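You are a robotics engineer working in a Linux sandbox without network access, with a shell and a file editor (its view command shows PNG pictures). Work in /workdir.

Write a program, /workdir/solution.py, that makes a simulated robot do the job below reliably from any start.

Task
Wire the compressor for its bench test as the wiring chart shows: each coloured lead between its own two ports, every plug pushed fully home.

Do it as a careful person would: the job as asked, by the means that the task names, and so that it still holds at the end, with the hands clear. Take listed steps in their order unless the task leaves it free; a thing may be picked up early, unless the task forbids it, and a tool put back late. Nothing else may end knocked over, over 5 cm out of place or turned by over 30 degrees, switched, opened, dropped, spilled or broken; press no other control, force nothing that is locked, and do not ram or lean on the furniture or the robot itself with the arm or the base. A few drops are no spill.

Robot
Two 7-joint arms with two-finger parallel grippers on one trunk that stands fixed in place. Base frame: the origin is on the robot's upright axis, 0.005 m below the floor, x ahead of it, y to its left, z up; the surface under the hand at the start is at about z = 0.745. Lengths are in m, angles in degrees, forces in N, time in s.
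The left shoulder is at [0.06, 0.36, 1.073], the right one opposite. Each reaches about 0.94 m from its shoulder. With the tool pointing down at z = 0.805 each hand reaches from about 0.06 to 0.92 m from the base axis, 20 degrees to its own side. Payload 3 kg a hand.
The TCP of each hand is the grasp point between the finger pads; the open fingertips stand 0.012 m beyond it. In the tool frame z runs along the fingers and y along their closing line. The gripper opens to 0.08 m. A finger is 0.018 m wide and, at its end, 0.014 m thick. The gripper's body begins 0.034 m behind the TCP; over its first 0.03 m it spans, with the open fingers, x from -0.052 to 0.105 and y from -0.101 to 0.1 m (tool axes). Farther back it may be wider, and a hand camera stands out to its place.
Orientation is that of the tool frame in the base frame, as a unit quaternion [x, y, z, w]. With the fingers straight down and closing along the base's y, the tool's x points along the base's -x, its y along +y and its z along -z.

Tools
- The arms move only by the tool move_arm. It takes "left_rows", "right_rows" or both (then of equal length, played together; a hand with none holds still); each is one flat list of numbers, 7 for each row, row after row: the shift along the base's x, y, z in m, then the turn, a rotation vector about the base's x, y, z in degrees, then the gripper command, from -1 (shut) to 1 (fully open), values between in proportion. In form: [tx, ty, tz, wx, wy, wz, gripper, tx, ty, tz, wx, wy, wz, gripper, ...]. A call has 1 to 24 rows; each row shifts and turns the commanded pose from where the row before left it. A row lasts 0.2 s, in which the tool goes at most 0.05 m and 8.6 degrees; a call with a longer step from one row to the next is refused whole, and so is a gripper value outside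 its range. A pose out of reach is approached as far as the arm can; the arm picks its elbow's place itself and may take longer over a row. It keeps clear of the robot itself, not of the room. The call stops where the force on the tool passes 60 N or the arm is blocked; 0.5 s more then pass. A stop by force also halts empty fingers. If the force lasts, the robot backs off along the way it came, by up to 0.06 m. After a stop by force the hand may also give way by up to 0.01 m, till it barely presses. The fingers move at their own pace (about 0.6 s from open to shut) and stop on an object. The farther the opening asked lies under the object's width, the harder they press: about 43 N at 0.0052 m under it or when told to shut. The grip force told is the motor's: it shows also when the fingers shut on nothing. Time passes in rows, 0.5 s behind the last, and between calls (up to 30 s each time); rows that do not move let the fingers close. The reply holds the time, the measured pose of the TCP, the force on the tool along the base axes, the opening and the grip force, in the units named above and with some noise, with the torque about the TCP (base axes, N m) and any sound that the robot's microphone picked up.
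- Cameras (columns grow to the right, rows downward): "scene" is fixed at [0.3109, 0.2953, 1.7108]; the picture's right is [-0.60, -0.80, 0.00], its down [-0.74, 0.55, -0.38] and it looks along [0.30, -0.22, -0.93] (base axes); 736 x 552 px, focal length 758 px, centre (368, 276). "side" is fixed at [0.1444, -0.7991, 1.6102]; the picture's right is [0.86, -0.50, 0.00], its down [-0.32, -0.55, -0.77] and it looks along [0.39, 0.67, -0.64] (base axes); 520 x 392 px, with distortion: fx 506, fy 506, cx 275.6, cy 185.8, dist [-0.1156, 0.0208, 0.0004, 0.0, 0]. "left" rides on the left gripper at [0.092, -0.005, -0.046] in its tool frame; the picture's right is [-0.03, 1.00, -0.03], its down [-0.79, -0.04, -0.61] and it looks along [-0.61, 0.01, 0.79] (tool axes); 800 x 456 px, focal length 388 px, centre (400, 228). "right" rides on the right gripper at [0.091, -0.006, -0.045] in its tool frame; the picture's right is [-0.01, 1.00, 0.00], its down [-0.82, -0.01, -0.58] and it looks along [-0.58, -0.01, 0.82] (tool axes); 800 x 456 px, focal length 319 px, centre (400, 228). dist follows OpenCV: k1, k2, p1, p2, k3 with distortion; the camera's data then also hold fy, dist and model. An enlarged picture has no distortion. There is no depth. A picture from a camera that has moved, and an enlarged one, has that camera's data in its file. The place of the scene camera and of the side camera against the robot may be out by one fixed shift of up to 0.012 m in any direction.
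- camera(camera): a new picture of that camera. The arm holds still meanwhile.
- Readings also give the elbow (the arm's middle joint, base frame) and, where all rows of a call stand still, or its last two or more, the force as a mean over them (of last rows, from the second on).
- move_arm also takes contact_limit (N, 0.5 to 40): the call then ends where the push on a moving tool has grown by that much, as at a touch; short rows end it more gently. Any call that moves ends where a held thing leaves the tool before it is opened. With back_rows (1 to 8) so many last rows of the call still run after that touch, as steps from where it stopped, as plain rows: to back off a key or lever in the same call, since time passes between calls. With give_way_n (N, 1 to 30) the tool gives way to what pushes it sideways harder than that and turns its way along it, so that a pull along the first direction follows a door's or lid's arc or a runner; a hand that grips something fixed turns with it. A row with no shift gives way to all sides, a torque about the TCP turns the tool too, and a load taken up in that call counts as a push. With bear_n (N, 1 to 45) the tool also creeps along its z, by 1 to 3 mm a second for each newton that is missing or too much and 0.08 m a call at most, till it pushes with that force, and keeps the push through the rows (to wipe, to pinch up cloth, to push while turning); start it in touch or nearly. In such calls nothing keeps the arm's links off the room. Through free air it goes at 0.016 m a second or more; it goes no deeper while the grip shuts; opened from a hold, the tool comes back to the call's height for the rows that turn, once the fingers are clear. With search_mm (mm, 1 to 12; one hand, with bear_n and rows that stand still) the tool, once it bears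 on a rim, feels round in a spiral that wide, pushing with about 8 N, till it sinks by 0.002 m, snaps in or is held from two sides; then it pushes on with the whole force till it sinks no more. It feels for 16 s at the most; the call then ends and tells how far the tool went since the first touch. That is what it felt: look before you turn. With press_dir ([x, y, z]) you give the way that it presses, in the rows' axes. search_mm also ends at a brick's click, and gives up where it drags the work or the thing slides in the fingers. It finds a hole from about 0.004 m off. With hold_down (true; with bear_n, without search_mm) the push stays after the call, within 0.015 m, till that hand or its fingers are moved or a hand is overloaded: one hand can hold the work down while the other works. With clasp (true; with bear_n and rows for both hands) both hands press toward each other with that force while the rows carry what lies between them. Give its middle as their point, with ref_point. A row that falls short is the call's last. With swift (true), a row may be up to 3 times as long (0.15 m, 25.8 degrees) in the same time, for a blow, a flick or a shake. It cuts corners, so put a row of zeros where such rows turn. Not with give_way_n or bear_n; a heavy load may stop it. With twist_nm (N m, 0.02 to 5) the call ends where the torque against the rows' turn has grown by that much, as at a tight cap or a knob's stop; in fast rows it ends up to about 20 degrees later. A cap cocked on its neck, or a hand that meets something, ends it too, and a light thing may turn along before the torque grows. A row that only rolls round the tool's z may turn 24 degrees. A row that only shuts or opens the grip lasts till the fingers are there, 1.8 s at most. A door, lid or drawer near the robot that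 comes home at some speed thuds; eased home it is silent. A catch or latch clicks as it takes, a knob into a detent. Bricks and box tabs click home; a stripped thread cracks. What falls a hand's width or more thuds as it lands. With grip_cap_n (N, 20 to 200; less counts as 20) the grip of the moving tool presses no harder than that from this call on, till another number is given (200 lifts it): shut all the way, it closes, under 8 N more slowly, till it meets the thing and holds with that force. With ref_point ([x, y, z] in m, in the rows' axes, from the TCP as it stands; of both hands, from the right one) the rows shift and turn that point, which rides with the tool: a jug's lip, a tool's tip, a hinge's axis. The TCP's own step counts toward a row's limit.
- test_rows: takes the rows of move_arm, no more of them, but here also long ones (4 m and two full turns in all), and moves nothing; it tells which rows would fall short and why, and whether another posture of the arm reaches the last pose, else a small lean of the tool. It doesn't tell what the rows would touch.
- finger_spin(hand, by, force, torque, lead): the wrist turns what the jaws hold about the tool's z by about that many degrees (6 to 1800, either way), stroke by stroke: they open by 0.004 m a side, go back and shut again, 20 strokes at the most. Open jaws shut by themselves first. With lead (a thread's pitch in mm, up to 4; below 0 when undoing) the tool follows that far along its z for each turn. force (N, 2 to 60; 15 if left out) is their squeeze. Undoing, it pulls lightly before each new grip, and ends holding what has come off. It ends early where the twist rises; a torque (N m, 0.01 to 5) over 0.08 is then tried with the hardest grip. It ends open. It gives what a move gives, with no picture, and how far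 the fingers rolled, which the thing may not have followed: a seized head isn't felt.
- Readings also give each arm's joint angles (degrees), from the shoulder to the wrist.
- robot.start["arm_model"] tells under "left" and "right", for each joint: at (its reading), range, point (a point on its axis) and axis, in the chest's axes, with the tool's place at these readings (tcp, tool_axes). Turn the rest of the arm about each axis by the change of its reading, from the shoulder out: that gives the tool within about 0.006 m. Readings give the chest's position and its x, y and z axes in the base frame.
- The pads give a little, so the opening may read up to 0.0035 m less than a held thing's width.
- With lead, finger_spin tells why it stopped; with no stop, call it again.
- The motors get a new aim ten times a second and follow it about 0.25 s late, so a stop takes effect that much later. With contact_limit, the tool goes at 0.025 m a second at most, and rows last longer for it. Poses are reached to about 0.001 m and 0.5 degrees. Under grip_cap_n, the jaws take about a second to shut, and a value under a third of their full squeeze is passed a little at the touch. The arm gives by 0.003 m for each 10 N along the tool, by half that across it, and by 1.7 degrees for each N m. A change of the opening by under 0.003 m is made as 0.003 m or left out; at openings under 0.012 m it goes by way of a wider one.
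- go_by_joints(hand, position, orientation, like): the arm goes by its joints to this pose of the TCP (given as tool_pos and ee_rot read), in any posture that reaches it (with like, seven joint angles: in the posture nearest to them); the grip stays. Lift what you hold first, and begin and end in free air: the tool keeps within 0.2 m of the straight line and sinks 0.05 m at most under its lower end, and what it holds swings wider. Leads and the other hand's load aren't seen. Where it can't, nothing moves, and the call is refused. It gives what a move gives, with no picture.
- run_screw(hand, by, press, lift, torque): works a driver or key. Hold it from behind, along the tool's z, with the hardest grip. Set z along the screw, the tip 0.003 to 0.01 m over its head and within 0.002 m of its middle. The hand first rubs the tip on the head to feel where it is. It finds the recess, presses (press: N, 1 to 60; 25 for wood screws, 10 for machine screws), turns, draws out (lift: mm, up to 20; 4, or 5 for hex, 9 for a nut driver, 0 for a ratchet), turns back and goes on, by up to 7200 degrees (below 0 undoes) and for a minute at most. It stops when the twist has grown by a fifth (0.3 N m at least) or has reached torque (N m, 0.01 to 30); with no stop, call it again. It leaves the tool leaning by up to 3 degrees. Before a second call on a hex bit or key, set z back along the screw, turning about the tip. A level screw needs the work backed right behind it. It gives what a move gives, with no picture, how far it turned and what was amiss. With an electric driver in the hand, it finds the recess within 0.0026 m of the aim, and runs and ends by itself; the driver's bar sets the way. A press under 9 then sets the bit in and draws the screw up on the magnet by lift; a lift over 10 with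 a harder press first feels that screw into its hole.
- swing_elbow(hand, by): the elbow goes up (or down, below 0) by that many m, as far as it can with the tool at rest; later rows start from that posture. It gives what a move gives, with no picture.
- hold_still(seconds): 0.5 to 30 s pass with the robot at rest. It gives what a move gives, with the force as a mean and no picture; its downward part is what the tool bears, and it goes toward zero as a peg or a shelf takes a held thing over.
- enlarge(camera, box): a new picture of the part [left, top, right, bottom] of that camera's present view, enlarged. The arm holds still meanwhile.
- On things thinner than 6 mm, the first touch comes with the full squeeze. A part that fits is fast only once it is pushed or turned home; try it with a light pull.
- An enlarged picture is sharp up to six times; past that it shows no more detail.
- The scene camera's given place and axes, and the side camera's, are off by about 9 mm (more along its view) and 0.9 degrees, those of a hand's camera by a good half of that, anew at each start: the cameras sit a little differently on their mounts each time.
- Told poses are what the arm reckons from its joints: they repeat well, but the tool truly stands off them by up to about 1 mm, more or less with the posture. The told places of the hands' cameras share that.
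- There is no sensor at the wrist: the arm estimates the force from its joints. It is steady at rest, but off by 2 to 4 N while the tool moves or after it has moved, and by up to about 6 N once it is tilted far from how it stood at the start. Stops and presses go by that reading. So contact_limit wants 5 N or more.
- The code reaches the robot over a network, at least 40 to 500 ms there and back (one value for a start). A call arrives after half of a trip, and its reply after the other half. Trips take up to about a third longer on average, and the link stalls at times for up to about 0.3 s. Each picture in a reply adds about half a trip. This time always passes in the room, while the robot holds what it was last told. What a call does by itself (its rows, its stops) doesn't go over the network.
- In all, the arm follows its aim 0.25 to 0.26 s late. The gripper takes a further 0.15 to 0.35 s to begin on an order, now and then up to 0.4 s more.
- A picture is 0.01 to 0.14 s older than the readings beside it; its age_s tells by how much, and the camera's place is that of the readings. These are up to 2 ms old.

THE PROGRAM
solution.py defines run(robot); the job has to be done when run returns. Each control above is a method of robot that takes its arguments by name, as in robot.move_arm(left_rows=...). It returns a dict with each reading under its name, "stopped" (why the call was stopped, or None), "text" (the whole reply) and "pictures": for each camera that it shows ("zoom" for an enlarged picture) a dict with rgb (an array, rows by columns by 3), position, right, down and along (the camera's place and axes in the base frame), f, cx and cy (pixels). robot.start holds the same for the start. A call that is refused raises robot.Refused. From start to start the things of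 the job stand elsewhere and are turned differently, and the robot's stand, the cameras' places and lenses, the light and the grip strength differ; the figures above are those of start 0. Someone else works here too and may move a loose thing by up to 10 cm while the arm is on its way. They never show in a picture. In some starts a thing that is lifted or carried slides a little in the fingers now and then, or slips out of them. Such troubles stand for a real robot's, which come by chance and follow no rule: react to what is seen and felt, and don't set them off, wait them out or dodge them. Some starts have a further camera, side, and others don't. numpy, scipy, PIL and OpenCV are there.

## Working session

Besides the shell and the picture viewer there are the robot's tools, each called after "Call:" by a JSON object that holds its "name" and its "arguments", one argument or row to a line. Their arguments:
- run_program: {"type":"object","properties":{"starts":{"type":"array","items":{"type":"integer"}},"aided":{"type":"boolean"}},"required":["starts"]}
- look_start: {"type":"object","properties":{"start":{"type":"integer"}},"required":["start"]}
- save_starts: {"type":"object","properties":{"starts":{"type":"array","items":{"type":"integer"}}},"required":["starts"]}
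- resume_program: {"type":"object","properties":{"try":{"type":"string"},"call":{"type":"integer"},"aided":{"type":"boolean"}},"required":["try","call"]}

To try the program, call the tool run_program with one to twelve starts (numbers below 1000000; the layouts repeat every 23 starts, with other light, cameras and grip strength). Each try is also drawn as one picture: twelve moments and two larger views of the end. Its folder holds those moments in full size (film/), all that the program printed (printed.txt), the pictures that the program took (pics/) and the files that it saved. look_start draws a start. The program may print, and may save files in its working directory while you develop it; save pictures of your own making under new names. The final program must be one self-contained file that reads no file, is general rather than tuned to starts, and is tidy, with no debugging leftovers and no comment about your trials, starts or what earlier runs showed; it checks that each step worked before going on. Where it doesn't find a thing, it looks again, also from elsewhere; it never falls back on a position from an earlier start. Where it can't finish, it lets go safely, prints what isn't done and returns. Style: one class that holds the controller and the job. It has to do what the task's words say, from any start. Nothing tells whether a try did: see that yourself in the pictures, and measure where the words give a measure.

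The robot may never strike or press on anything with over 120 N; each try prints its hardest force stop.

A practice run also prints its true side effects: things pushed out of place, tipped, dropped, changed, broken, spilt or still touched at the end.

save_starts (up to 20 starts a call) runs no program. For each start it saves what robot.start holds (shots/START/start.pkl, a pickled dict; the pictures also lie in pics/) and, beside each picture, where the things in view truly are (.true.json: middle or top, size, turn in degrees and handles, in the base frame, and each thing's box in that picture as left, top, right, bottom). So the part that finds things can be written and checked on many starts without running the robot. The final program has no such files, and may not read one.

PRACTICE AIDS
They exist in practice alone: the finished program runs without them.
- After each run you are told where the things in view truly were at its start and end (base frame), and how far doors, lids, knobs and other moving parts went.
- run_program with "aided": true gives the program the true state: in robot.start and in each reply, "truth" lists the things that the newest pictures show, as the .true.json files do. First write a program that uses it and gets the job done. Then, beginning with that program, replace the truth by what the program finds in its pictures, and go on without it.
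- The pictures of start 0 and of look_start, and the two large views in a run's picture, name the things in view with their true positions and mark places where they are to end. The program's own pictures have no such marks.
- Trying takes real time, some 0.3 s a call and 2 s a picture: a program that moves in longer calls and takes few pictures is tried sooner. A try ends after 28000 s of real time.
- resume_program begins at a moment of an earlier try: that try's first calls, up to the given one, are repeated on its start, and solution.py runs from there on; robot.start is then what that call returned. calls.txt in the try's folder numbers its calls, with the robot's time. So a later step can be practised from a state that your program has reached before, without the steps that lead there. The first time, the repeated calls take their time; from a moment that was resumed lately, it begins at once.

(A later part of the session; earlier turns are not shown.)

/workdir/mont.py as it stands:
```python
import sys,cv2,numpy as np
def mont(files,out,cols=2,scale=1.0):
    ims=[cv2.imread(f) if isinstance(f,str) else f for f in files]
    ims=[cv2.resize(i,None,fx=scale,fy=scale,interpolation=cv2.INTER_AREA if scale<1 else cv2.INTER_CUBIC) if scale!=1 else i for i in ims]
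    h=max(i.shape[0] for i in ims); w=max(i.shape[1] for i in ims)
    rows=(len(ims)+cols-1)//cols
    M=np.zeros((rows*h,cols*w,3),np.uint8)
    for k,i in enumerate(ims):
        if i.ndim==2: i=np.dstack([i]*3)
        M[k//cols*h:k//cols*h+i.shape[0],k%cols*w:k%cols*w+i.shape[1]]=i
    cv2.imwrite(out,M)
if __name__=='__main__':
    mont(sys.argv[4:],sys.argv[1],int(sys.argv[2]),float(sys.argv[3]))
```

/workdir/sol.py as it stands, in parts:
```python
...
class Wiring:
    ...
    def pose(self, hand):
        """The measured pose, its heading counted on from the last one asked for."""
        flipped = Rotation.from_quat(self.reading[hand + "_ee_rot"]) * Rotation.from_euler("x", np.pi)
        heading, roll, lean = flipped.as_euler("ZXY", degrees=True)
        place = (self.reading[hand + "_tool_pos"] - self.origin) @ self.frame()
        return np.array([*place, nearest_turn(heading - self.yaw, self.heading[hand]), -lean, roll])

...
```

```bash
cd /workdir; for d in runs/009*; do echo $d; grep '##' $d/calls.log | grep -v adjust | sed 's/  */ /g' | cut -c4-170; tail -5 $d/printed.txt; done
```

```text
runs/009_start2
STEP 1 shift brown right plug at [-0.08 -0.257] hd -102 turn 0 lean 0 roll 9 behind 0.00 -> [ -0.31 -0.176 0.016 -20.248 0. 0. ] cpu 0.2
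refit [4.7 0.2] 0.0
TROUBLE something is in the way of the fingers at the brown lead
STEP 2 shift brown right plug at [-0.08 -0.257] hd -102 turn 0 lean 0 roll 9 behind 0.00 -> [ -0.31 -0.176 0.016 -20.248 0. 0. ] cpu 0.2
refit [5. 0.3] 0.0
TROUBLE something is in the way of the fingers at the brown lead
STEP 3 shift black left plug at [-0.101 0.04 ] hd 90 turn 0 lean 0 roll -5 behind 0.00 -> [ -0.31 -0.136 0.014 122.151 0. 0. ] cpu 0.3
refit [ 4. -2.8] 0.0
STEP 4 shift black right plug at [-0.1 -0.504] hd -112 turn 0 lean 0 roll 5 behind 0.00 -> [ -0.286 -0.536 0.014 -85.343 0. 0. ] cpu 0.2
refit [-0.2 0.7] 0.0
STEP 5 plug_in black left plug at [-0.317 -0.127] hd 151 turn 0 lean 20 roll 0 behind 0.00 -> 4 cpu 0.0
refit [5.5 0.8] 1.0
pushed True [-1. 0. -0.] [-13.3083 4.3021 -0.8 ]
STEP 6 plug_in black right plug at [-0.307 -0.563] hd -84 turn 0 lean 20 roll 0 behind 0.00 -> 9 cpu 0.0
refit [0.3 2. ] 1.0
pushed True [2.7 0.8 1.6] [-27.3128 -0.3364 -6. ]
STEP 7 shift black right cord at [-0.123 -0.476] hd -30 turn 0 lean 0 roll 0 behind 0.02 -> [ -0.334 -0.368 0.013 -26.662 0. 0. ] cpu 0.2
refit [0. 0.1] 7.5
TROUBLE the black lead is caught
STEP 8 shift black right cord at [-0.175 -0.428] hd -63 turn 0 lean 0 roll 0 behind 0.07 -> [ -0.246 -0.344 0.013 -48.755 0. 0. ] cpu 0.2
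refit [1.2 0.3] 1.3
TROUBLE the black lead is caught
STEP 9 shift black right cord at [-0.066 -0.487] hd -9 turn -180 lean 0 roll 0 behind 0.06 -> [ -0.382 -0.4 0.013 -194.425 0. 0. ] cpu 0.2
refit [-0.2 -2. ] -0.9
TROUBLE the black lead is not in the fingers
STEP 10 shift black right cord at [-0.082 -0.484] hd -9 turn -180 lean 0 roll 0 behind 0.07 -> [ -0.39 -0.352 0.013 -200.886 0. 0. ] cpu 0.2
refit [-0.2 -2.2] -2.5
TROUBLE the black lead is not in the fingers
STEP 11 shift black right cord at [-0.097 -0.481] hd -12 turn -180 lean 0 roll 0 behind 0.10 -> [ -0.326 -0.424 0.013 -192.659 0. 0. ] cpu 0.2
refit [-0.5 -1. ] -7.3
TROUBLE the black lead is not in the fingers
STEP 12 shift black right cord at [-0.122 -0.246] hd -149 turn 0 lean 0 roll 0 behind 0.41 -> [ -0.134 -0.28 0.013 -58.613 0. 0. ] cpu 0.2
refit [ 0.5 -0.9] 3.5
TROUBLE the black lead is caught
STEP 13 shift black right cord at [-0.123 -0.261] hd -152 turn 0 lean 0 roll 0 behind 0.27 -> [ -0.134 -0.28 0.013 -87.663 0. 0. ] cpu 0.2
refit [-2. 3.1] 9.8
TROUBLE something is in the way of the fingers at the black lead
STEP 14 shift black right cord at [-0.126 -0.262] hd -151 turn 0 lean 0 roll 0 behind 0.27 -> [ -0.134 -0.28 0.013 -87.094 0. 0. ] cpu 0.2
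refit [-1.7 2.3] 8.7
TROUBLE something is in the way of the fingers at the black lead
STEP 15 shift black right cord at [-0.109 -0.253] hd -148 turn 0 lean 0 roll 0 behind 0.29 -> [ -0.134 -0.28 0.013 -87.955 0. 0. ] cpu 0.2
refit [-3.5 5.5] 4.3
TROUBLE the black lead is not in the fingers
STEP 16 shift brown right plug at [-0.08 -0.257] hd -102 turn 0 lean 0 roll 9 behind 0.00 -> [ -0.31 -0.176 0.016 -20.248 0. 0. ] cpu 0.3
refit [ 4.7 -0.2] 0.0
TROUBLE the brown lead is caught
END home 2 steps 16 port z 0.0275
    self.move({hand: self.mirrored(hand, SURVEY_POSE) for hand in HANDS}, rest=2)
    ~~~~~~~~~^^^^^^^^^^^^^^^^^^^^^^^^^^^^^^^^^^^^^^^^^^^^^^^^^^^^^^^^^^^^^^^^^^^^
  File "solution.py", line 478, in move
    raise Hindered(self.reading["stopped"])
<run_path>.Hindered: stopped in row 2 (right hand): the force on the tool passed its limit at 87 N (the readings are from after the stop); the commanded pose is now the measured one
runs/009_start7
STEP 1 shift brown left plug at [-0.057 -0.015] hd 90 turn 0 lean 0 roll -9 behind 0.00 -> [ -0.262 0.038 0.014 116.006 0. 0. ] cpu 0.2
refit [-0.7 -2. ] 0.0
STEP 2 shift brown left plug at [-0.07 -0.273] hd -58 turn 180 lean 0 roll -9 behind 0.00 -> [ -0.262 -0.226 0.016 157.092 0. 0. ] cpu 0.2
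refit [ 0.7 -1. ] -1.0
TROUBLE something is in the way of the fingers at the brown lead
STEP 3 shift brown left plug at [-0.261 0.042] hd 117 turn 0 lean 0 roll 0 behind 0.37 -> [ -0.414 0.07 0.014 134.931 0. 0. ] cpu 0.2
refit [ 1.7 -3. ] 0.0
STEP 4 shift brown left plug at [-0.117 -0.142] hd -39 turn 180 lean 0 roll 0 behind 0.00 -> [ -0.262 -0.226 0.016 157.092 0. 0. ] cpu 0.2
refit [ 2.7 -2. ] -1.0
END home 0 steps 4 port z 0.032
    self.move({hand: self.mirrored(hand, SURVEY_POSE) for hand in HANDS}, rest=2)
    ~~~~~~~~~^^^^^^^^^^^^^^^^^^^^^^^^^^^^^^^^^^^^^^^^^^^^^^^^^^^^^^^^^^^^^^^^^^^^
  File "solution.py", line 478, in move
    raise Hindered(self.reading["stopped"])
<run_path>.Hindered: stopped in row 20 (left hand): the arm was blocked (forearm on something outside); the commanded pose is now the measured one
```

```bash
cd /workdir && python3 mont.py v/a.png 3 0.55 runs/009_start2/map0{1,5,6,7,8}.png runs/009_start2/map16.png runs/009_start7/map0{2,3,4}.png; cat > lg.sh <<'E'
#!/bin/sh
# lg.sh RUN STEP : calls of one step
awk -v s="$2" '/## STEP/{on=($3==s)} on' runs/$1/calls.log | grep -v -e enlarge -e camera | sed "s/move_arm//; s/'contact_limit': /L/; s/the readings are from after the stop//; s/the commanded pose.*//; s/, /,/g; s/  */ /g" | cut -c1-${3:-230}
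E
chmod +x lg.sh; ./lg.sh 009_start2 1;  ./lg.sh 009_start2 6; ./lg.sh 009_start7 2 | head -8;  tail -4 runs/009_start7/calls.log | cut -c1-330
```

```text
## STEP 1 shift brown right plug at [-0.08 -0.257] hd -102 turn 0 lean 0 roll 9 behind 0.00 -> [ -0.31 -0.176 0.016 -20.248 0. 0. ] cpu 0.2
60 98.5 l n16 p[0.4565,0.3751,1.0512] F[1.2,1.5,-1.2] w0.0794 q[3,-25,-1,147,-12,58,-83] el0.37 r n16 p[0.721,0.0764,0.8721] F[0.9,-0.2,-1.0] w0.0794 q[26,56,13,63,-21,56,-31] el-0.21 
61 99.9 r n3 p[0.7213,0.0758,0.8065] F[1.4,-1.3,-0.4] w0.0794 q[27,63,12,61,-22,52,-30] el-0.20 
63 102.5 r n3 p[0.7259,0.0756,0.7845] F[1.1,-0.3,-0.2] w0.0238 q[27,66,12,57,-22,52,-30] el-0.20 
64 105.2 {L8} r n9 p[0.7266,0.0759,0.7521] F[1.7,-1.5,5.2] w0.0238 q[28,71,11,53,-22,51,-30] el-0.19 
## refit [4.7 0.2] 0.0
## TROUBLE something is in the way of the fingers at the brown lead
65 106.5 r n2 p[0.7266,0.0759,0.7521] F[1.6,-1.3,5.3] w0.0238 q[28,71,11,53,-22,51,-30] el-0.19 
66 108.5 r n6 p[0.7258,0.0753,0.8696] F[1.7,0.4,0.1] w0.0238 q[25,57,15,61,-23,57,-30] el-0.21 
67 113.0 l n18 p[0.623,0.298,1.1526] F[-2.1,1.7,-3.9] w0.0794 q[21,-11,-13,126,-6,40,-171] el0.37 r n18 p[0.6005,-0.1902,1.1527] F[2.5,0.6,0.6] w0.0799 q[-4,-11,22,125,-6,42,-155] el-0.33 
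## STEP 6 plug_in black right plug at [-0.307 -0.563] hd -84 turn 0 lean 20 roll 0 behind 0.00 -> 9 cpu 0.0
156 291.2 l n14 p[0.4554,0.374,1.0521] F[0.1,1.2,-1.6] w0.0799 q[-25,-28,26,148,2,57,-95] el0.29 r n14 p[0.4815,-0.2209,0.8719] F[1.0,0.3,1.6] w0.0797 q[-20,10,43,141,-38,44,-40] el-0.35 
157 292.7 r n3 p[0.4822,-0.2196,0.8072] F[3.0,-0.1,2.2] w0.0797 q[-15,22,36,138,-52,42,-29] el-0.36 
159 295.3 r n3 p[0.4828,-0.217,0.7831] F[1.9,-0.3,2.4] w0.0257 q[-13,26,33,137,-56,41,-26] el-0.36 
160 297.9 {L8} r n9 p[0.4816,-0.218,0.7483] F[3.2,-0.3,2.2] w0.0257 q[-12,32,31,134,-63,40,-20] el-0.37 
161 299.4 r n2 p[0.4816,-0.2181,0.748] F[3.1,0.1,2.0] w0.0116 q[-12,32,31,134,-63,40,-20] el-0.37 
163 303.4 {L12} r n2 p[0.4822,-0.2174,0.8119] F[1.0,0.3,-0.3] w0.0116 q[-16,21,37,139,-52,42,-29] el-0.36 
## refit [0.3 2. ] 1.0
164 315.1 {L12} r n12 p[0.7487,-0.1626,0.8115] F[1.8,0.3,-0.1] w0.0116 q[-18,53,39,95,-67,35,-118] el-0.40 
165 317.7 {L12} r n1 p[0.7487,-0.1616,0.7697] F[2.6,-0.6,0.4] w0.0116 q[-15,58,36,92,-71,33,-115] el-0.40 
166 318.7 r n1 p[0.7496,-0.1629,0.7685] F[2.1,1.0,0.1] w0.0116 q[-16,58,36,92,-71,32,-115] el-0.40 
167 319.8 r n1 p[0.7484,-0.1623,0.7687] F[2.8,-0.5,0.1] w0.0116 q[-16,58,36,93,-71,32,-115] el-0.40 
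169 322.9 {L8} r n13 p[0.7612,-0.1625,0.7691] F[0.8,0.5,0.3] w0.0116 q[-15,59,36,89,-70,33,-117] el-0.39 {'stopped': "stopped in row 9 (right hand): the force on the tool changed by as much as was asked; 
170 340.3 {'bear_n': 12,'search_mm': 6,'press_dir': [0.9989753879428741,-0.04525675954356242,-0.0]} r n4 p[0.7699,-0.1628,0.7707] F[-6.6,5.2,-10.8] w0.0116 q[-13,60,35,87,-67,36,-121] el-0.39 {'the right tool went since the first 
171 341.6 r n2 p[0.7699,-0.1628,0.7707] F[-11.5,3.6,-9.8] w0.0116 q[-13,60,35,86,-67,36,-121] el-0.39 
172 342.9 r n2 p[0.7699,-0.1628,0.7707] F[-17.2,3.9,-8.8] w0.0116 q[-13,60,35,86,-67,36,-121] el-0.39 
173 344.1 r n2 p[0.7699,-0.1628,0.7707] F[-25.0,2.5,-7.3] w0.0116 q[-13,60,35,86,-66,36,-121] el-0.39 
174 345.3 r n2 p[0.77,-0.1627,0.7707] F[-32.3,1.1,-5.6] w0.0116 q[-13,60,35,86,-66,37,-121] el-0.39 
175 346.6 r n2 p[0.7702,-0.1627,0.7707] F[-38.7,-0.1,-3.6] w0.0116 q[-13,60,36,86,-66,37,-122] el-0.39 
176 347.8 r n2 p[0.7756,-0.1627,0.7703] F[-27.3,0.9,-6.0] w0.0116 q[-13,61,36,85,-66,37,-123] el-0.38 {'heard': 'snap'}
## pushed True [2.7 0.8 1.6] [-27.3128 -0.3364 -6. ]
177 348.9 r n1 p[0.776,-0.1628,0.7702] F[-10.4,3.8,-8.8] w0.0116 q[-13,61,35,85,-66,37,-122] el-0.38 
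178 350.9 r n2 p[0.776,-0.1628,0.7702] F[1.1,-1.2,0.0] w0.0216 q[-13,61,35,85,-66,37,-122] el-0.38 
179 353.0 r n6 p[0.7819,-0.1673,0.8787] F[2.9,0.8,-0.9] w0.0216 q[-17,50,41,89,-59,42,-127] el-0.39 
180 357.0 l n15 p[0.6216,0.2971,1.1517] F[-2.1,1.5,-1.7] w0.0799 q[-7,-11,13,127,1,40,-177] el0.34 r n15 p[0.6,-0.1889,1.1523] F[3.2,-0.2,-1.0] w0.0799 q[-42,-20,57,125,14,43,-169] el-0.26 
## STEP 2 shift brown left plug at [-0.07 -0.273] hd -58 turn 180 lean 0 roll -9 behind 0.00 -> [ -0.262 -0.226 0.016 157.092 0. 0. ] cpu 0.2
79 117.5 l n18 p[0.6743,0.0749,0.8768] F[0.5,-1.6,-1.4] w0.0801 q[51,37,-28,101,14,40,-43] el0.19 r n18 p[0.3652,-0.2392,1.0557] F[1.1,-1.4,0.6] w0.0801 q[0,-40,25,154,7,66,-70] el-0.32 
80 118.7 l n3 p[0.6748,0.0745,0.8116] F[-1.8,-1.9,0.0] w0.0801 q[50,44,-26,100,18,34,-45] el0.17 
82 120.2 l n3 p[0.6742,0.0743,0.7881] F[-2.1,-1.1,1.0] w0.0238 q[49,47,-24,99,18,32,-45] el0.17 
83 122.6 {L8} l n9 p[0.6758,0.0743,0.7572] F[-2.0,-0.8,5.2] w0.0238 q[47,50,-22,97,19,30,-46] el0.17 
## refit [ 0.7 -1. ] -1.0
## TROUBLE something is in the way of the fingers at the brown lead
84 123.6 l n2 p[0.6758,0.0743,0.7571] F[-2.6,-0.4,5.3] w0.0238 q[47,50,-22,97,19,30,-46] el0.17 
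123 195.9 move_arm   l n2 p[0.488, 0.1361, 0.7536] F[1.2, -2.2, -0.6] w0.0224 q[64, 33, -29, 134, 48, 21, -32] el0.17 
124 198.0 move_arm   l n7 p[0.4879, 0.1357, 0.8767] F[0.7, -1.4, -1.1] w0.0224 q[82, 15, -52, 140, 22, 32, -14] el0.24 
125 202.5 move_arm   l n24 p[0.5531, 0.2792, 1.098] F[0.0, -2.9, -0.1] w0.0801 q[76, -31, -57, 133, -48, 60, -106] el0.50 r n24 p[0.501, -0.1923, 1.1355] F[1.1, -0.7, 1.0] w0.0801 q[7, -24, 16, 137, -11, 51, -128] el-0.34 {'stopped': 'stopped in row 20 (left hand): the arm was blocked (forearm on something outside); the commande
## END home 0 steps 4 port z 0.032
```

View /workdir/v/a.png

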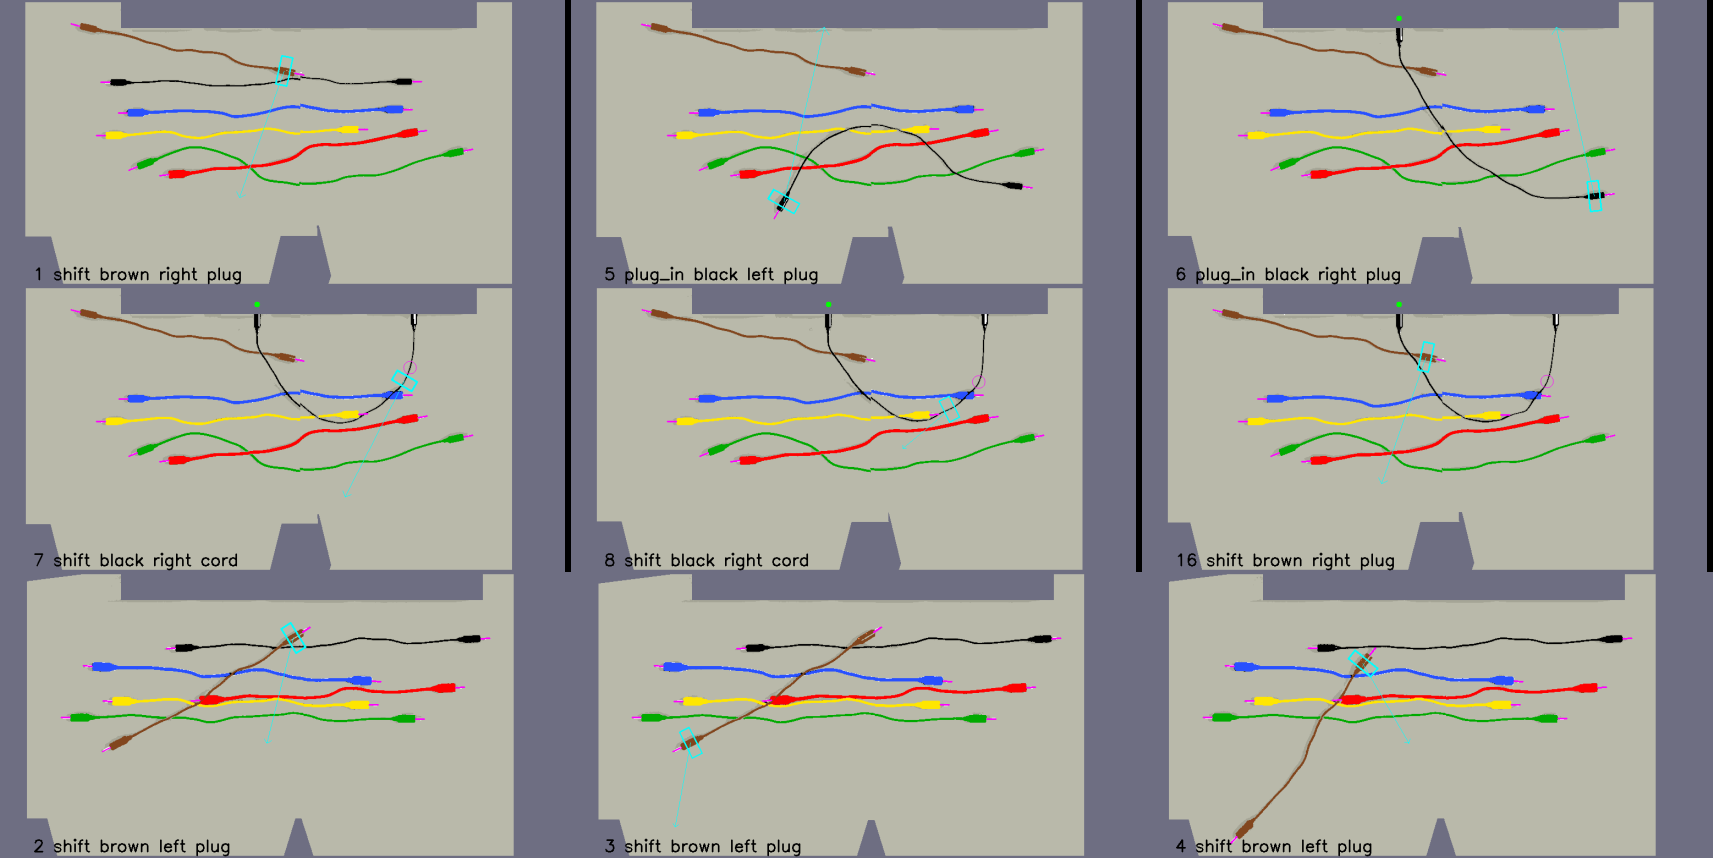

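View /workdir/runs/009_start2/film.png

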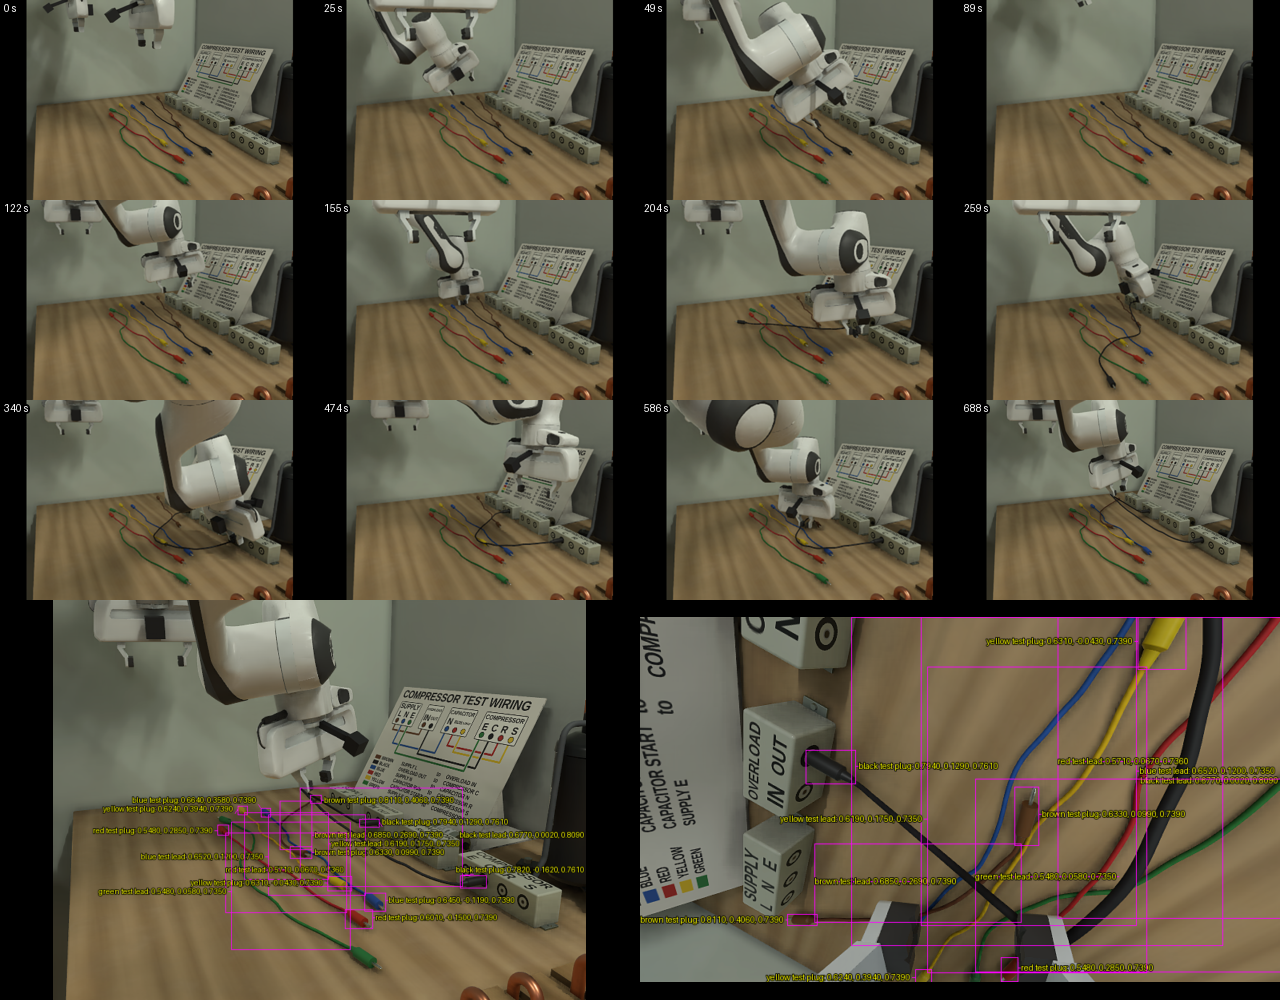

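```bash
cd /workdir && ls runs/009_start2/pics/*.png | sed 's/.*\///' | tr '\n' ' ' | cut -c300-1500; grep -E "^(1[3-8][0-9]) .*(camera|enlarge)" runs/009_start2/calls.log | cut -c1-50 | tr '\n' ' '
```

```text
_right.png 049_left.png 050_zoom.png 051_zoom.png 052_right.png 053_zoom.png 054_zoom.png 068_left.png 069_zoom.png 070_zoom.png 071_right.png 072_zoom.png 073_zoom.png 077_right.png 085_left.png 086_zoom.png 087_zoom.png 088_right.png 089_zoom.png 090_zoom.png 094_right.png 101_left.png 103_zoom.png 104_zoom.png 105_right.png 106_zoom.png 107_zoom.png 111_left.png 116_left.png 125_left.png 126_zoom.png 127_zoom.png 128_right.png 129_zoom.png 130_zoom.png 134_right.png 138_right.png 147_left.png 148_zoom.png 149_zoom.png 150_right.png 151_zoom.png 152_zoom.png 156_left.png 162_left.png 170_left.png 181_left.png 182_zoom.png 183_zoom.png 184_right.png 185_zoom.png 186_zoom.png 190_right.png 194_right.png 201_right.png 215_left.png 216_zoom.png 217_zoom.png 219_right.png 220_zoom.png 221_zoom.png 224_right.png 228_right.png 237_left.png 238_zoom.png 239_zoom.png 240_right.png 241_zoom.png 242_zoom.png 246_right.png 250_right.png 260_left.png 261_zoom.png 262_zoom.png 263_right.png 264_zoom.png 265_zoom.png 269_right.png 278_left.png 279_zoom.png 280_zoom.png 281_right.png 282_zoom.png 283_zoom.png 288_right.png 296_left.png 297_zoom.png 298_zoom.png 299_right.png 300_zoom.png 301_zoom
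133 None camera {'camera': 'left'}   140 None camera {'camera': 'left'}   150 None camera {'camera': 'left'}   151 None enlarge {'camera': 'left', 'box': [177, 3 152 None enlarge {'camera': 'left', 'box': [194, 2 153 None camera {'camera': 'right'}   154 None enlarge {'camera': 'right', 'box': [250,  155 None enlarge {'camera': 'right', 'box': [251,  158 None camera {'camera': 'right'}   162 None camera {'camera': 'right'}   168 None camera {'camera': 'right'}   181 None camera {'camera': 'left'}   182 None enlarge {'camera': 'left', 'box': [177, 3 183 None enlarge {'camera': 'left', 'box': [193, 2 184 None camera {'camera': 'right'}   185 None enlarge {'camera': 'right', 'box': [251,  186 None enlarge {'camera': 'right', 'box': [250,  189 None camera {'camera': 'right'}   
```

```bash
cd /workdir && ls && wc -l src/*.py && cat src/a_head.py src/b_ports.py src/c_chart.py
```

```text
base.py
build.sh
cal007.pkl
dev.py
devrun.py
devwrap.py
e1.py
e2.py
e3.py
e4.py
e5.py
lg.sh
mk.sh
mont.py
pics
runs
shots
sol.py
solution.py
src
start0
t1.py
t2.py
t3.py
t4.py
t5.py
t6.py
t7.py
t8.py
v
   95 src/a_head.py
   99 src/b_ports.py
   28 src/c_chart.py
  141 src/d_map.py
   53 src/e_hand.py
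  208 src/m_control.py
  154 src/n_plan.py
  111 src/o_act.py
  889 total
"""Wire the compressor for its bench test."""
import itertools
from types import SimpleNamespace as Record

import cv2
import numpy as np
from scipy import ndimage, sparse
from scipy.optimize import least_squares, linear_sum_assignment
from scipy.sparse.csgraph import dijkstra
from scipy.spatial.transform import Rotation

HANDS = {"left": 1, "right": -1}
UP = np.array([0.0, 0.0, 1.0])
BOXES = (3, 2, 3, 4)
RING_RADIUS = 0.011
PORT_HEIGHT = 0.029
TABLE_GUESS = 0.745
INKS = {"brown": (0.5, 0.3, 0.2), "black": (0.18, 0.18, 0.18), "blue": (0.2, 0.38, 0.72),
        "red": (0.8, 0.22, 0.2), "yellow": (0.92, 0.78, 0.25), "green": (0.22, 0.55, 0.3)}
TINTS = {"brown": (0.22, -0.02, -0.2), "black": (-0.17, 0.32, -0.4), "blue": (-0.6, 0.85, -0.15),
         "red": (0.75, 0.2, -0.33), "yellow": (0, -0.8, 0.12), "green": (-0.7, -0.2, -0.08),
         "metal": (-0.17, 0.32, 0.05), "copper": (0.55, -0.4, -0.1), "table": (0, 0, 0), "shadow": (0, 0, -0.25)}
LABEL = {name: i for i, name in enumerate([*TINTS, "unseen"])}
CELL = 0.001
GRIP_BACK = 0.019
PLUG_RADIUS = 0.0065
PIN_LENGTH = 0.016
PLUG_LEAN = 20
CARRY_HEIGHT = 0.08
TRAVEL_HEIGHT = 0.14
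HOVER = 0.075
WRIST_REACH = 0.70
MAP_HEIGHT = 0.005
MOUNT_DOUBT = np.array([0.005, 0.005, 0.005, 0.01, 0.01, 0.01, 0.005])
FULL_OPENING = 0.08
PORT_SEARCH = ((0.60, 0.24, -0.10), (0.63, 0.28, -0.06), (0.56, 0.18, -0.16), (0.52, 0.26, -0.14))
PARKING = (-0.36, 0.03, 0.32, 90, 10, 0)
SURVEY_POSE = (-0.19, -0.04, 0.42, 0, 24, 0)
CALIBRATION_POSES = ((-0.13, -0.22, 0.18, 180, -8, 0), (-0.13, -0.08, 0.16, 180, -8, 0), (-0.06, 0.0, 0.12, 180, -8, 0),
                     (-0.06, -0.14, 0.12, 180, -8, 0), (-0.07, -0.14, 0.12, 135, 0, -10),
                     (-0.15, -0.10, 0.12, 90, 5, -30), (-0.10, -0.19, 0.10, 90, 20, -10),
                     (-0.11, -0.18, 0.11, 50, 22, -22))


def norm(vectors):
    return np.linalg.norm(vectors, axis=-1)


def level(heading):
    """Horizontal unit vector of a heading in degrees."""
    return np.array([np.cos(np.radians(heading)), np.sin(np.radians(heading)), 0.0])


def spread(place, heading, along, across):
    """Points on the table, given along and across a heading from a place."""
    turned = (along + 1j * across) * np.exp(1j * np.radians(heading))
    return place + np.stack([turned.real, turned.imag], axis=-1)


def heading_of(vector):
    return np.degrees(np.arctan2(vector[1], vector[0]))


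def nearest_turn(angle, near=0.0):
    """The same direction as angle, counted within half a turn of near."""
    return near + (angle - near + 180) % 360 - 180


def tool_axes(angles):
    """Tool axes for (heading of the camera's side, lean of the fingers toward it, roll about the heading)."""
    heading, lean, roll = angles
    return Rotation.from_euler("ZXY", [heading, 180 + roll, lean], degrees=True).as_matrix()


def raised(pose, height):
    """The same pose at another height."""
    return np.array([*pose[:2], height, *pose[3:]])


def project(view, points):
    """Pixel indices (column, row) of points in a view."""
    local = (points - view.position) @ view.axes
    return view.centre + view.f * local[..., :2] / np.maximum(local[..., 2:], 1e-3)


def rays(view, pixels):
    """Directions of the sight lines through pixels."""
    flat = (np.asarray(pixels) - view.centre) / view.f
    return np.concatenate([flat, np.ones_like(flat[..., :1])], axis=-1) @ view.axes.T


def sample(image, pixels):
    """The image's values at a grid of pixels, NaN outside it."""
    pixels = pixels.astype(np.float32)
    return cv2.remap(image, pixels[..., 0], pixels[..., 1], cv2.INTER_LINEAR, borderValue=(np.nan,) * 4)


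def ring_scores(view, middle, across, half_size, cell, sizes):
    """How much each point of an upright patch looks like a port; returns the points and their scores."""
    a, b = np.meshgrid(*(np.arange(-round(h / cell), round(h / cell) + 1) * cell for h in half_size))
    points = middle + a[..., None] * across + b[..., None] * UP
    patch = sample(view.grey, project(view, points))
    best = np.zeros_like(patch)
    for size in sizes:
        reach = round(1.25 * size * RING_RADIUS / cell)
        radius = np.hypot(*np.mgrid[-reach:reach + 1, -reach:reach + 1]) * cell / (size * RING_RADIUS)
        model = np.interp(radius, [0.12, 0.38, 0.55, 0.71, 0.92, 1.08], [0, 1, 1, 0, 0, 1]).astype(np.float32)
        scores = np.pad(cv2.matchTemplate(np.nan_to_num(patch), model, cv2.TM_CCOEFF_NORMED), reach)
        scores[ndimage.maximum_filter(np.isnan(patch), 2 * reach + 1)] = 0
        best = np.maximum(best, scores)
    return points, best


def sight_ports(view):
    """Sight lines to everything in a view that looks like a port, as (score, camera's place, direction)."""
    sights = []
    for distance in 0.12 * 1.08 ** np.arange(20):
        middle = np.array([view.position[0] + distance, view.position[1], TABLE_GUESS + PORT_HEIGHT])
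        points, scores = ring_scores(view, middle, level(90), (0.32, 0.05), 0.001, [1.0])
        peaks = (scores > 0.6) & (scores == ndimage.maximum_filter(scores, 15))
        sights += [(score, view.position, point - view.position) for point, score in zip(points[peaks], scores[peaks])]
    return sights


def port_row(sights, height):
    """The ports from left to right, if at this height the sight lines end in a row with the boxes' pattern."""
    spots, scores = np.empty((0, 3)), np.empty(0)
    for score, origin, direction in sorted(sights, key=lambda sight: -sight[0]):
        spot = origin + direction * (height - origin[2]) / direction[2]
        if np.all(norm(spots - spot) > 0.015):
            spots, scores = np.vstack([spots, spot]), np.append(scores, score)
    if len(spots) < sum(BOXES):
        return None
    lines = [np.abs((spots - spot) @ level(yaw)) < 0.012 for spot in spots for yaw in range(-20, 21)]
    row = spots[max(lines, key=lambda near: np.sum(scores[near] ** 4))][:sum(BOXES)]
    row = row[np.argsort(-row[:, 1])]
    return row if in_box_pattern(-row[:, 1]) else None


def in_box_pattern(places):
    """Whether sorted places along a line fall into the boxes' groups."""
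    if len(places) != sum(BOXES):
        return False
    gaps = np.diff(places) / np.median(np.diff(places))
    return gaps.min() > 0.6 and np.array_equal(np.flatnonzero(gaps > 1.35) + 1, np.cumsum(BOXES)[:-1])


def locate_port(view, port, across, slack):
    """The pixel of a port's middle, looked for near where it is expected; None if it doesn't show."""
    cell = 0.0004
    half = 1.4 * RING_RADIUS + slack
    points, scores = ring_scores(view, port, across, (half, half), cell, (0.82, 0.88, 0.94, 1.0, 1.07))
    row, column = np.unravel_index(np.argmax(scores), scores.shape)
    around = scores[row - 1:row + 2, column - 1:column + 2]
    if scores[row, column] < 0.72 or around.min() < 0.5:
        return None
    a, b = ((s[0] - s[2]) / (2 * (s[0] - 2 * s[1] + s[2])) for s in (around[1], around[:, 1]))
    return project(view, points[row, column] + cell * (a * across + b * UP))


def remount(view, mount):
    """The view with its camera shifted, turned and refocused by the seven numbers of mount."""
    return Record(**{**vars(view), "position": view.position + view.axes @ mount[:3], "f": view.f * (1 + mount[6]),
                     "axes": view.axes @ Rotation.from_rotvec(mount[3:6]).as_matrix()})


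def adjust(views, ports):
    """Fits the ports and the two cameras' mounts to the views; returns both and each port's number of sightings."""
    mounts = np.zeros((2, 7))
    same_box = np.diff(np.repeat(np.arange(len(BOXES)), BOXES)) == 0
    for slack, frontal in ((0.016, 0.5), (0.012, 0.35), (0.008, -1), (0.004, -1)):
        across = (ports[0] - ports[-1]) / norm(ports[0] - ports[-1])
        sightings = []
        for view in (view for view in views if view.axes[0, 2] > frontal):
            side = list(HANDS).index(view.hand)
            pixels = [locate_port(remount(view, mounts[side]), port, across, slack) for port in ports]
            seen = [i for i, pixel in enumerate(pixels) if pixel is not None]
            sightings.append((view, side, seen, np.reshape([pixels[i] for i in seen], (-1, 2))))

        def misses(mounts, ports):
            return np.concatenate([project(remount(view, mounts[side]), ports[seen]) - pixels
                                   for view, side, seen, pixels in sightings])

        def residuals(guess, before=ports):
            mounts, ports = guess[:14].reshape(2, 7), guess[14:].reshape(-1, 3)
            steps = np.diff(ports, axis=0)
            return np.concatenate([misses(mounts, ports) / 0.4, mounts / MOUNT_DOUBT, (ports - before) / 0.03,
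                                   steps[same_box, 2] / 0.0002,
                                   np.diff(steps, axis=0)[same_box[1:] & same_box[:-1]] / 0.0002], axis=None)

        fit = least_squares(residuals, np.append(mounts, ports), loss="soft_l1", x_scale=0.005, max_nfev=40).x
        mounts, ports = fit[:14].reshape(2, 7), fit[14:].reshape(-1, 3)
    seen = np.concatenate([sighting[2] for sighting in sightings]).astype(int)
    return dict(zip(HANDS, mounts)), ports, np.bincount(seen[norm(misses(mounts, ports)) < 2], minlength=len(ports))


def chart_colours(view):
    """The colour of the chart's dot for each port, from left to right; None if the row of dots doesn't show."""
    smooth = cv2.GaussianBlur(view.rgb, (0, 0), 0.8) + 1
    shade = smooth / cv2.morphologyEx(smooth, cv2.MORPH_CLOSE, np.ones((25, 25)))
    ink = 1 - shade.min(axis=2)
    for radius in 3.0 * 1.15 ** np.arange(9):
        reach = round(1.6 * radius)
        model = np.clip(radius + 0.5 - np.hypot(*np.mgrid[-reach:reach + 1, -reach:reach + 1]), 0, 1)
        scores = np.pad(cv2.matchTemplate(ink, model.astype(np.float32), cv2.TM_CCOEFF_NORMED), reach)
        dots = np.argwhere((scores > 0.68) & (ink > 0.3) & (scores == ndimage.maximum_filter(scores, reach + 1)))
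        dots = dots[np.argsort(-rays(view, dots[:, ::-1])[:, 1])]
        for first, last in itertools.combinations(dots, 2):
            length = norm(last - first)
            along = (dots - first) @ (last - first) / length
            off = norm(dots - first - np.outer(np.clip(along / length, 0, 1), last - first))
            if in_box_pattern(along[off < radius / 2]):
                seen = tint(np.log(shade[tuple(dots[off < radius / 2].T)]))
                twice = np.repeat(tint(np.log(list(INKS.values()))), 2, axis=0)
                choice = linear_sum_assignment(norm(seen[:, None] - twice) ** 2)[1]
                return [list(INKS)[i // 2] for i in choice]
    return None


def tint(logs):
    """Red over green, blue over green and half the green, from the logarithms of red, green and blue."""
    return logs @ np.array([[1, 0, 0], [-1, -1, 0.5], [0, 1, 0]], np.float32)
```

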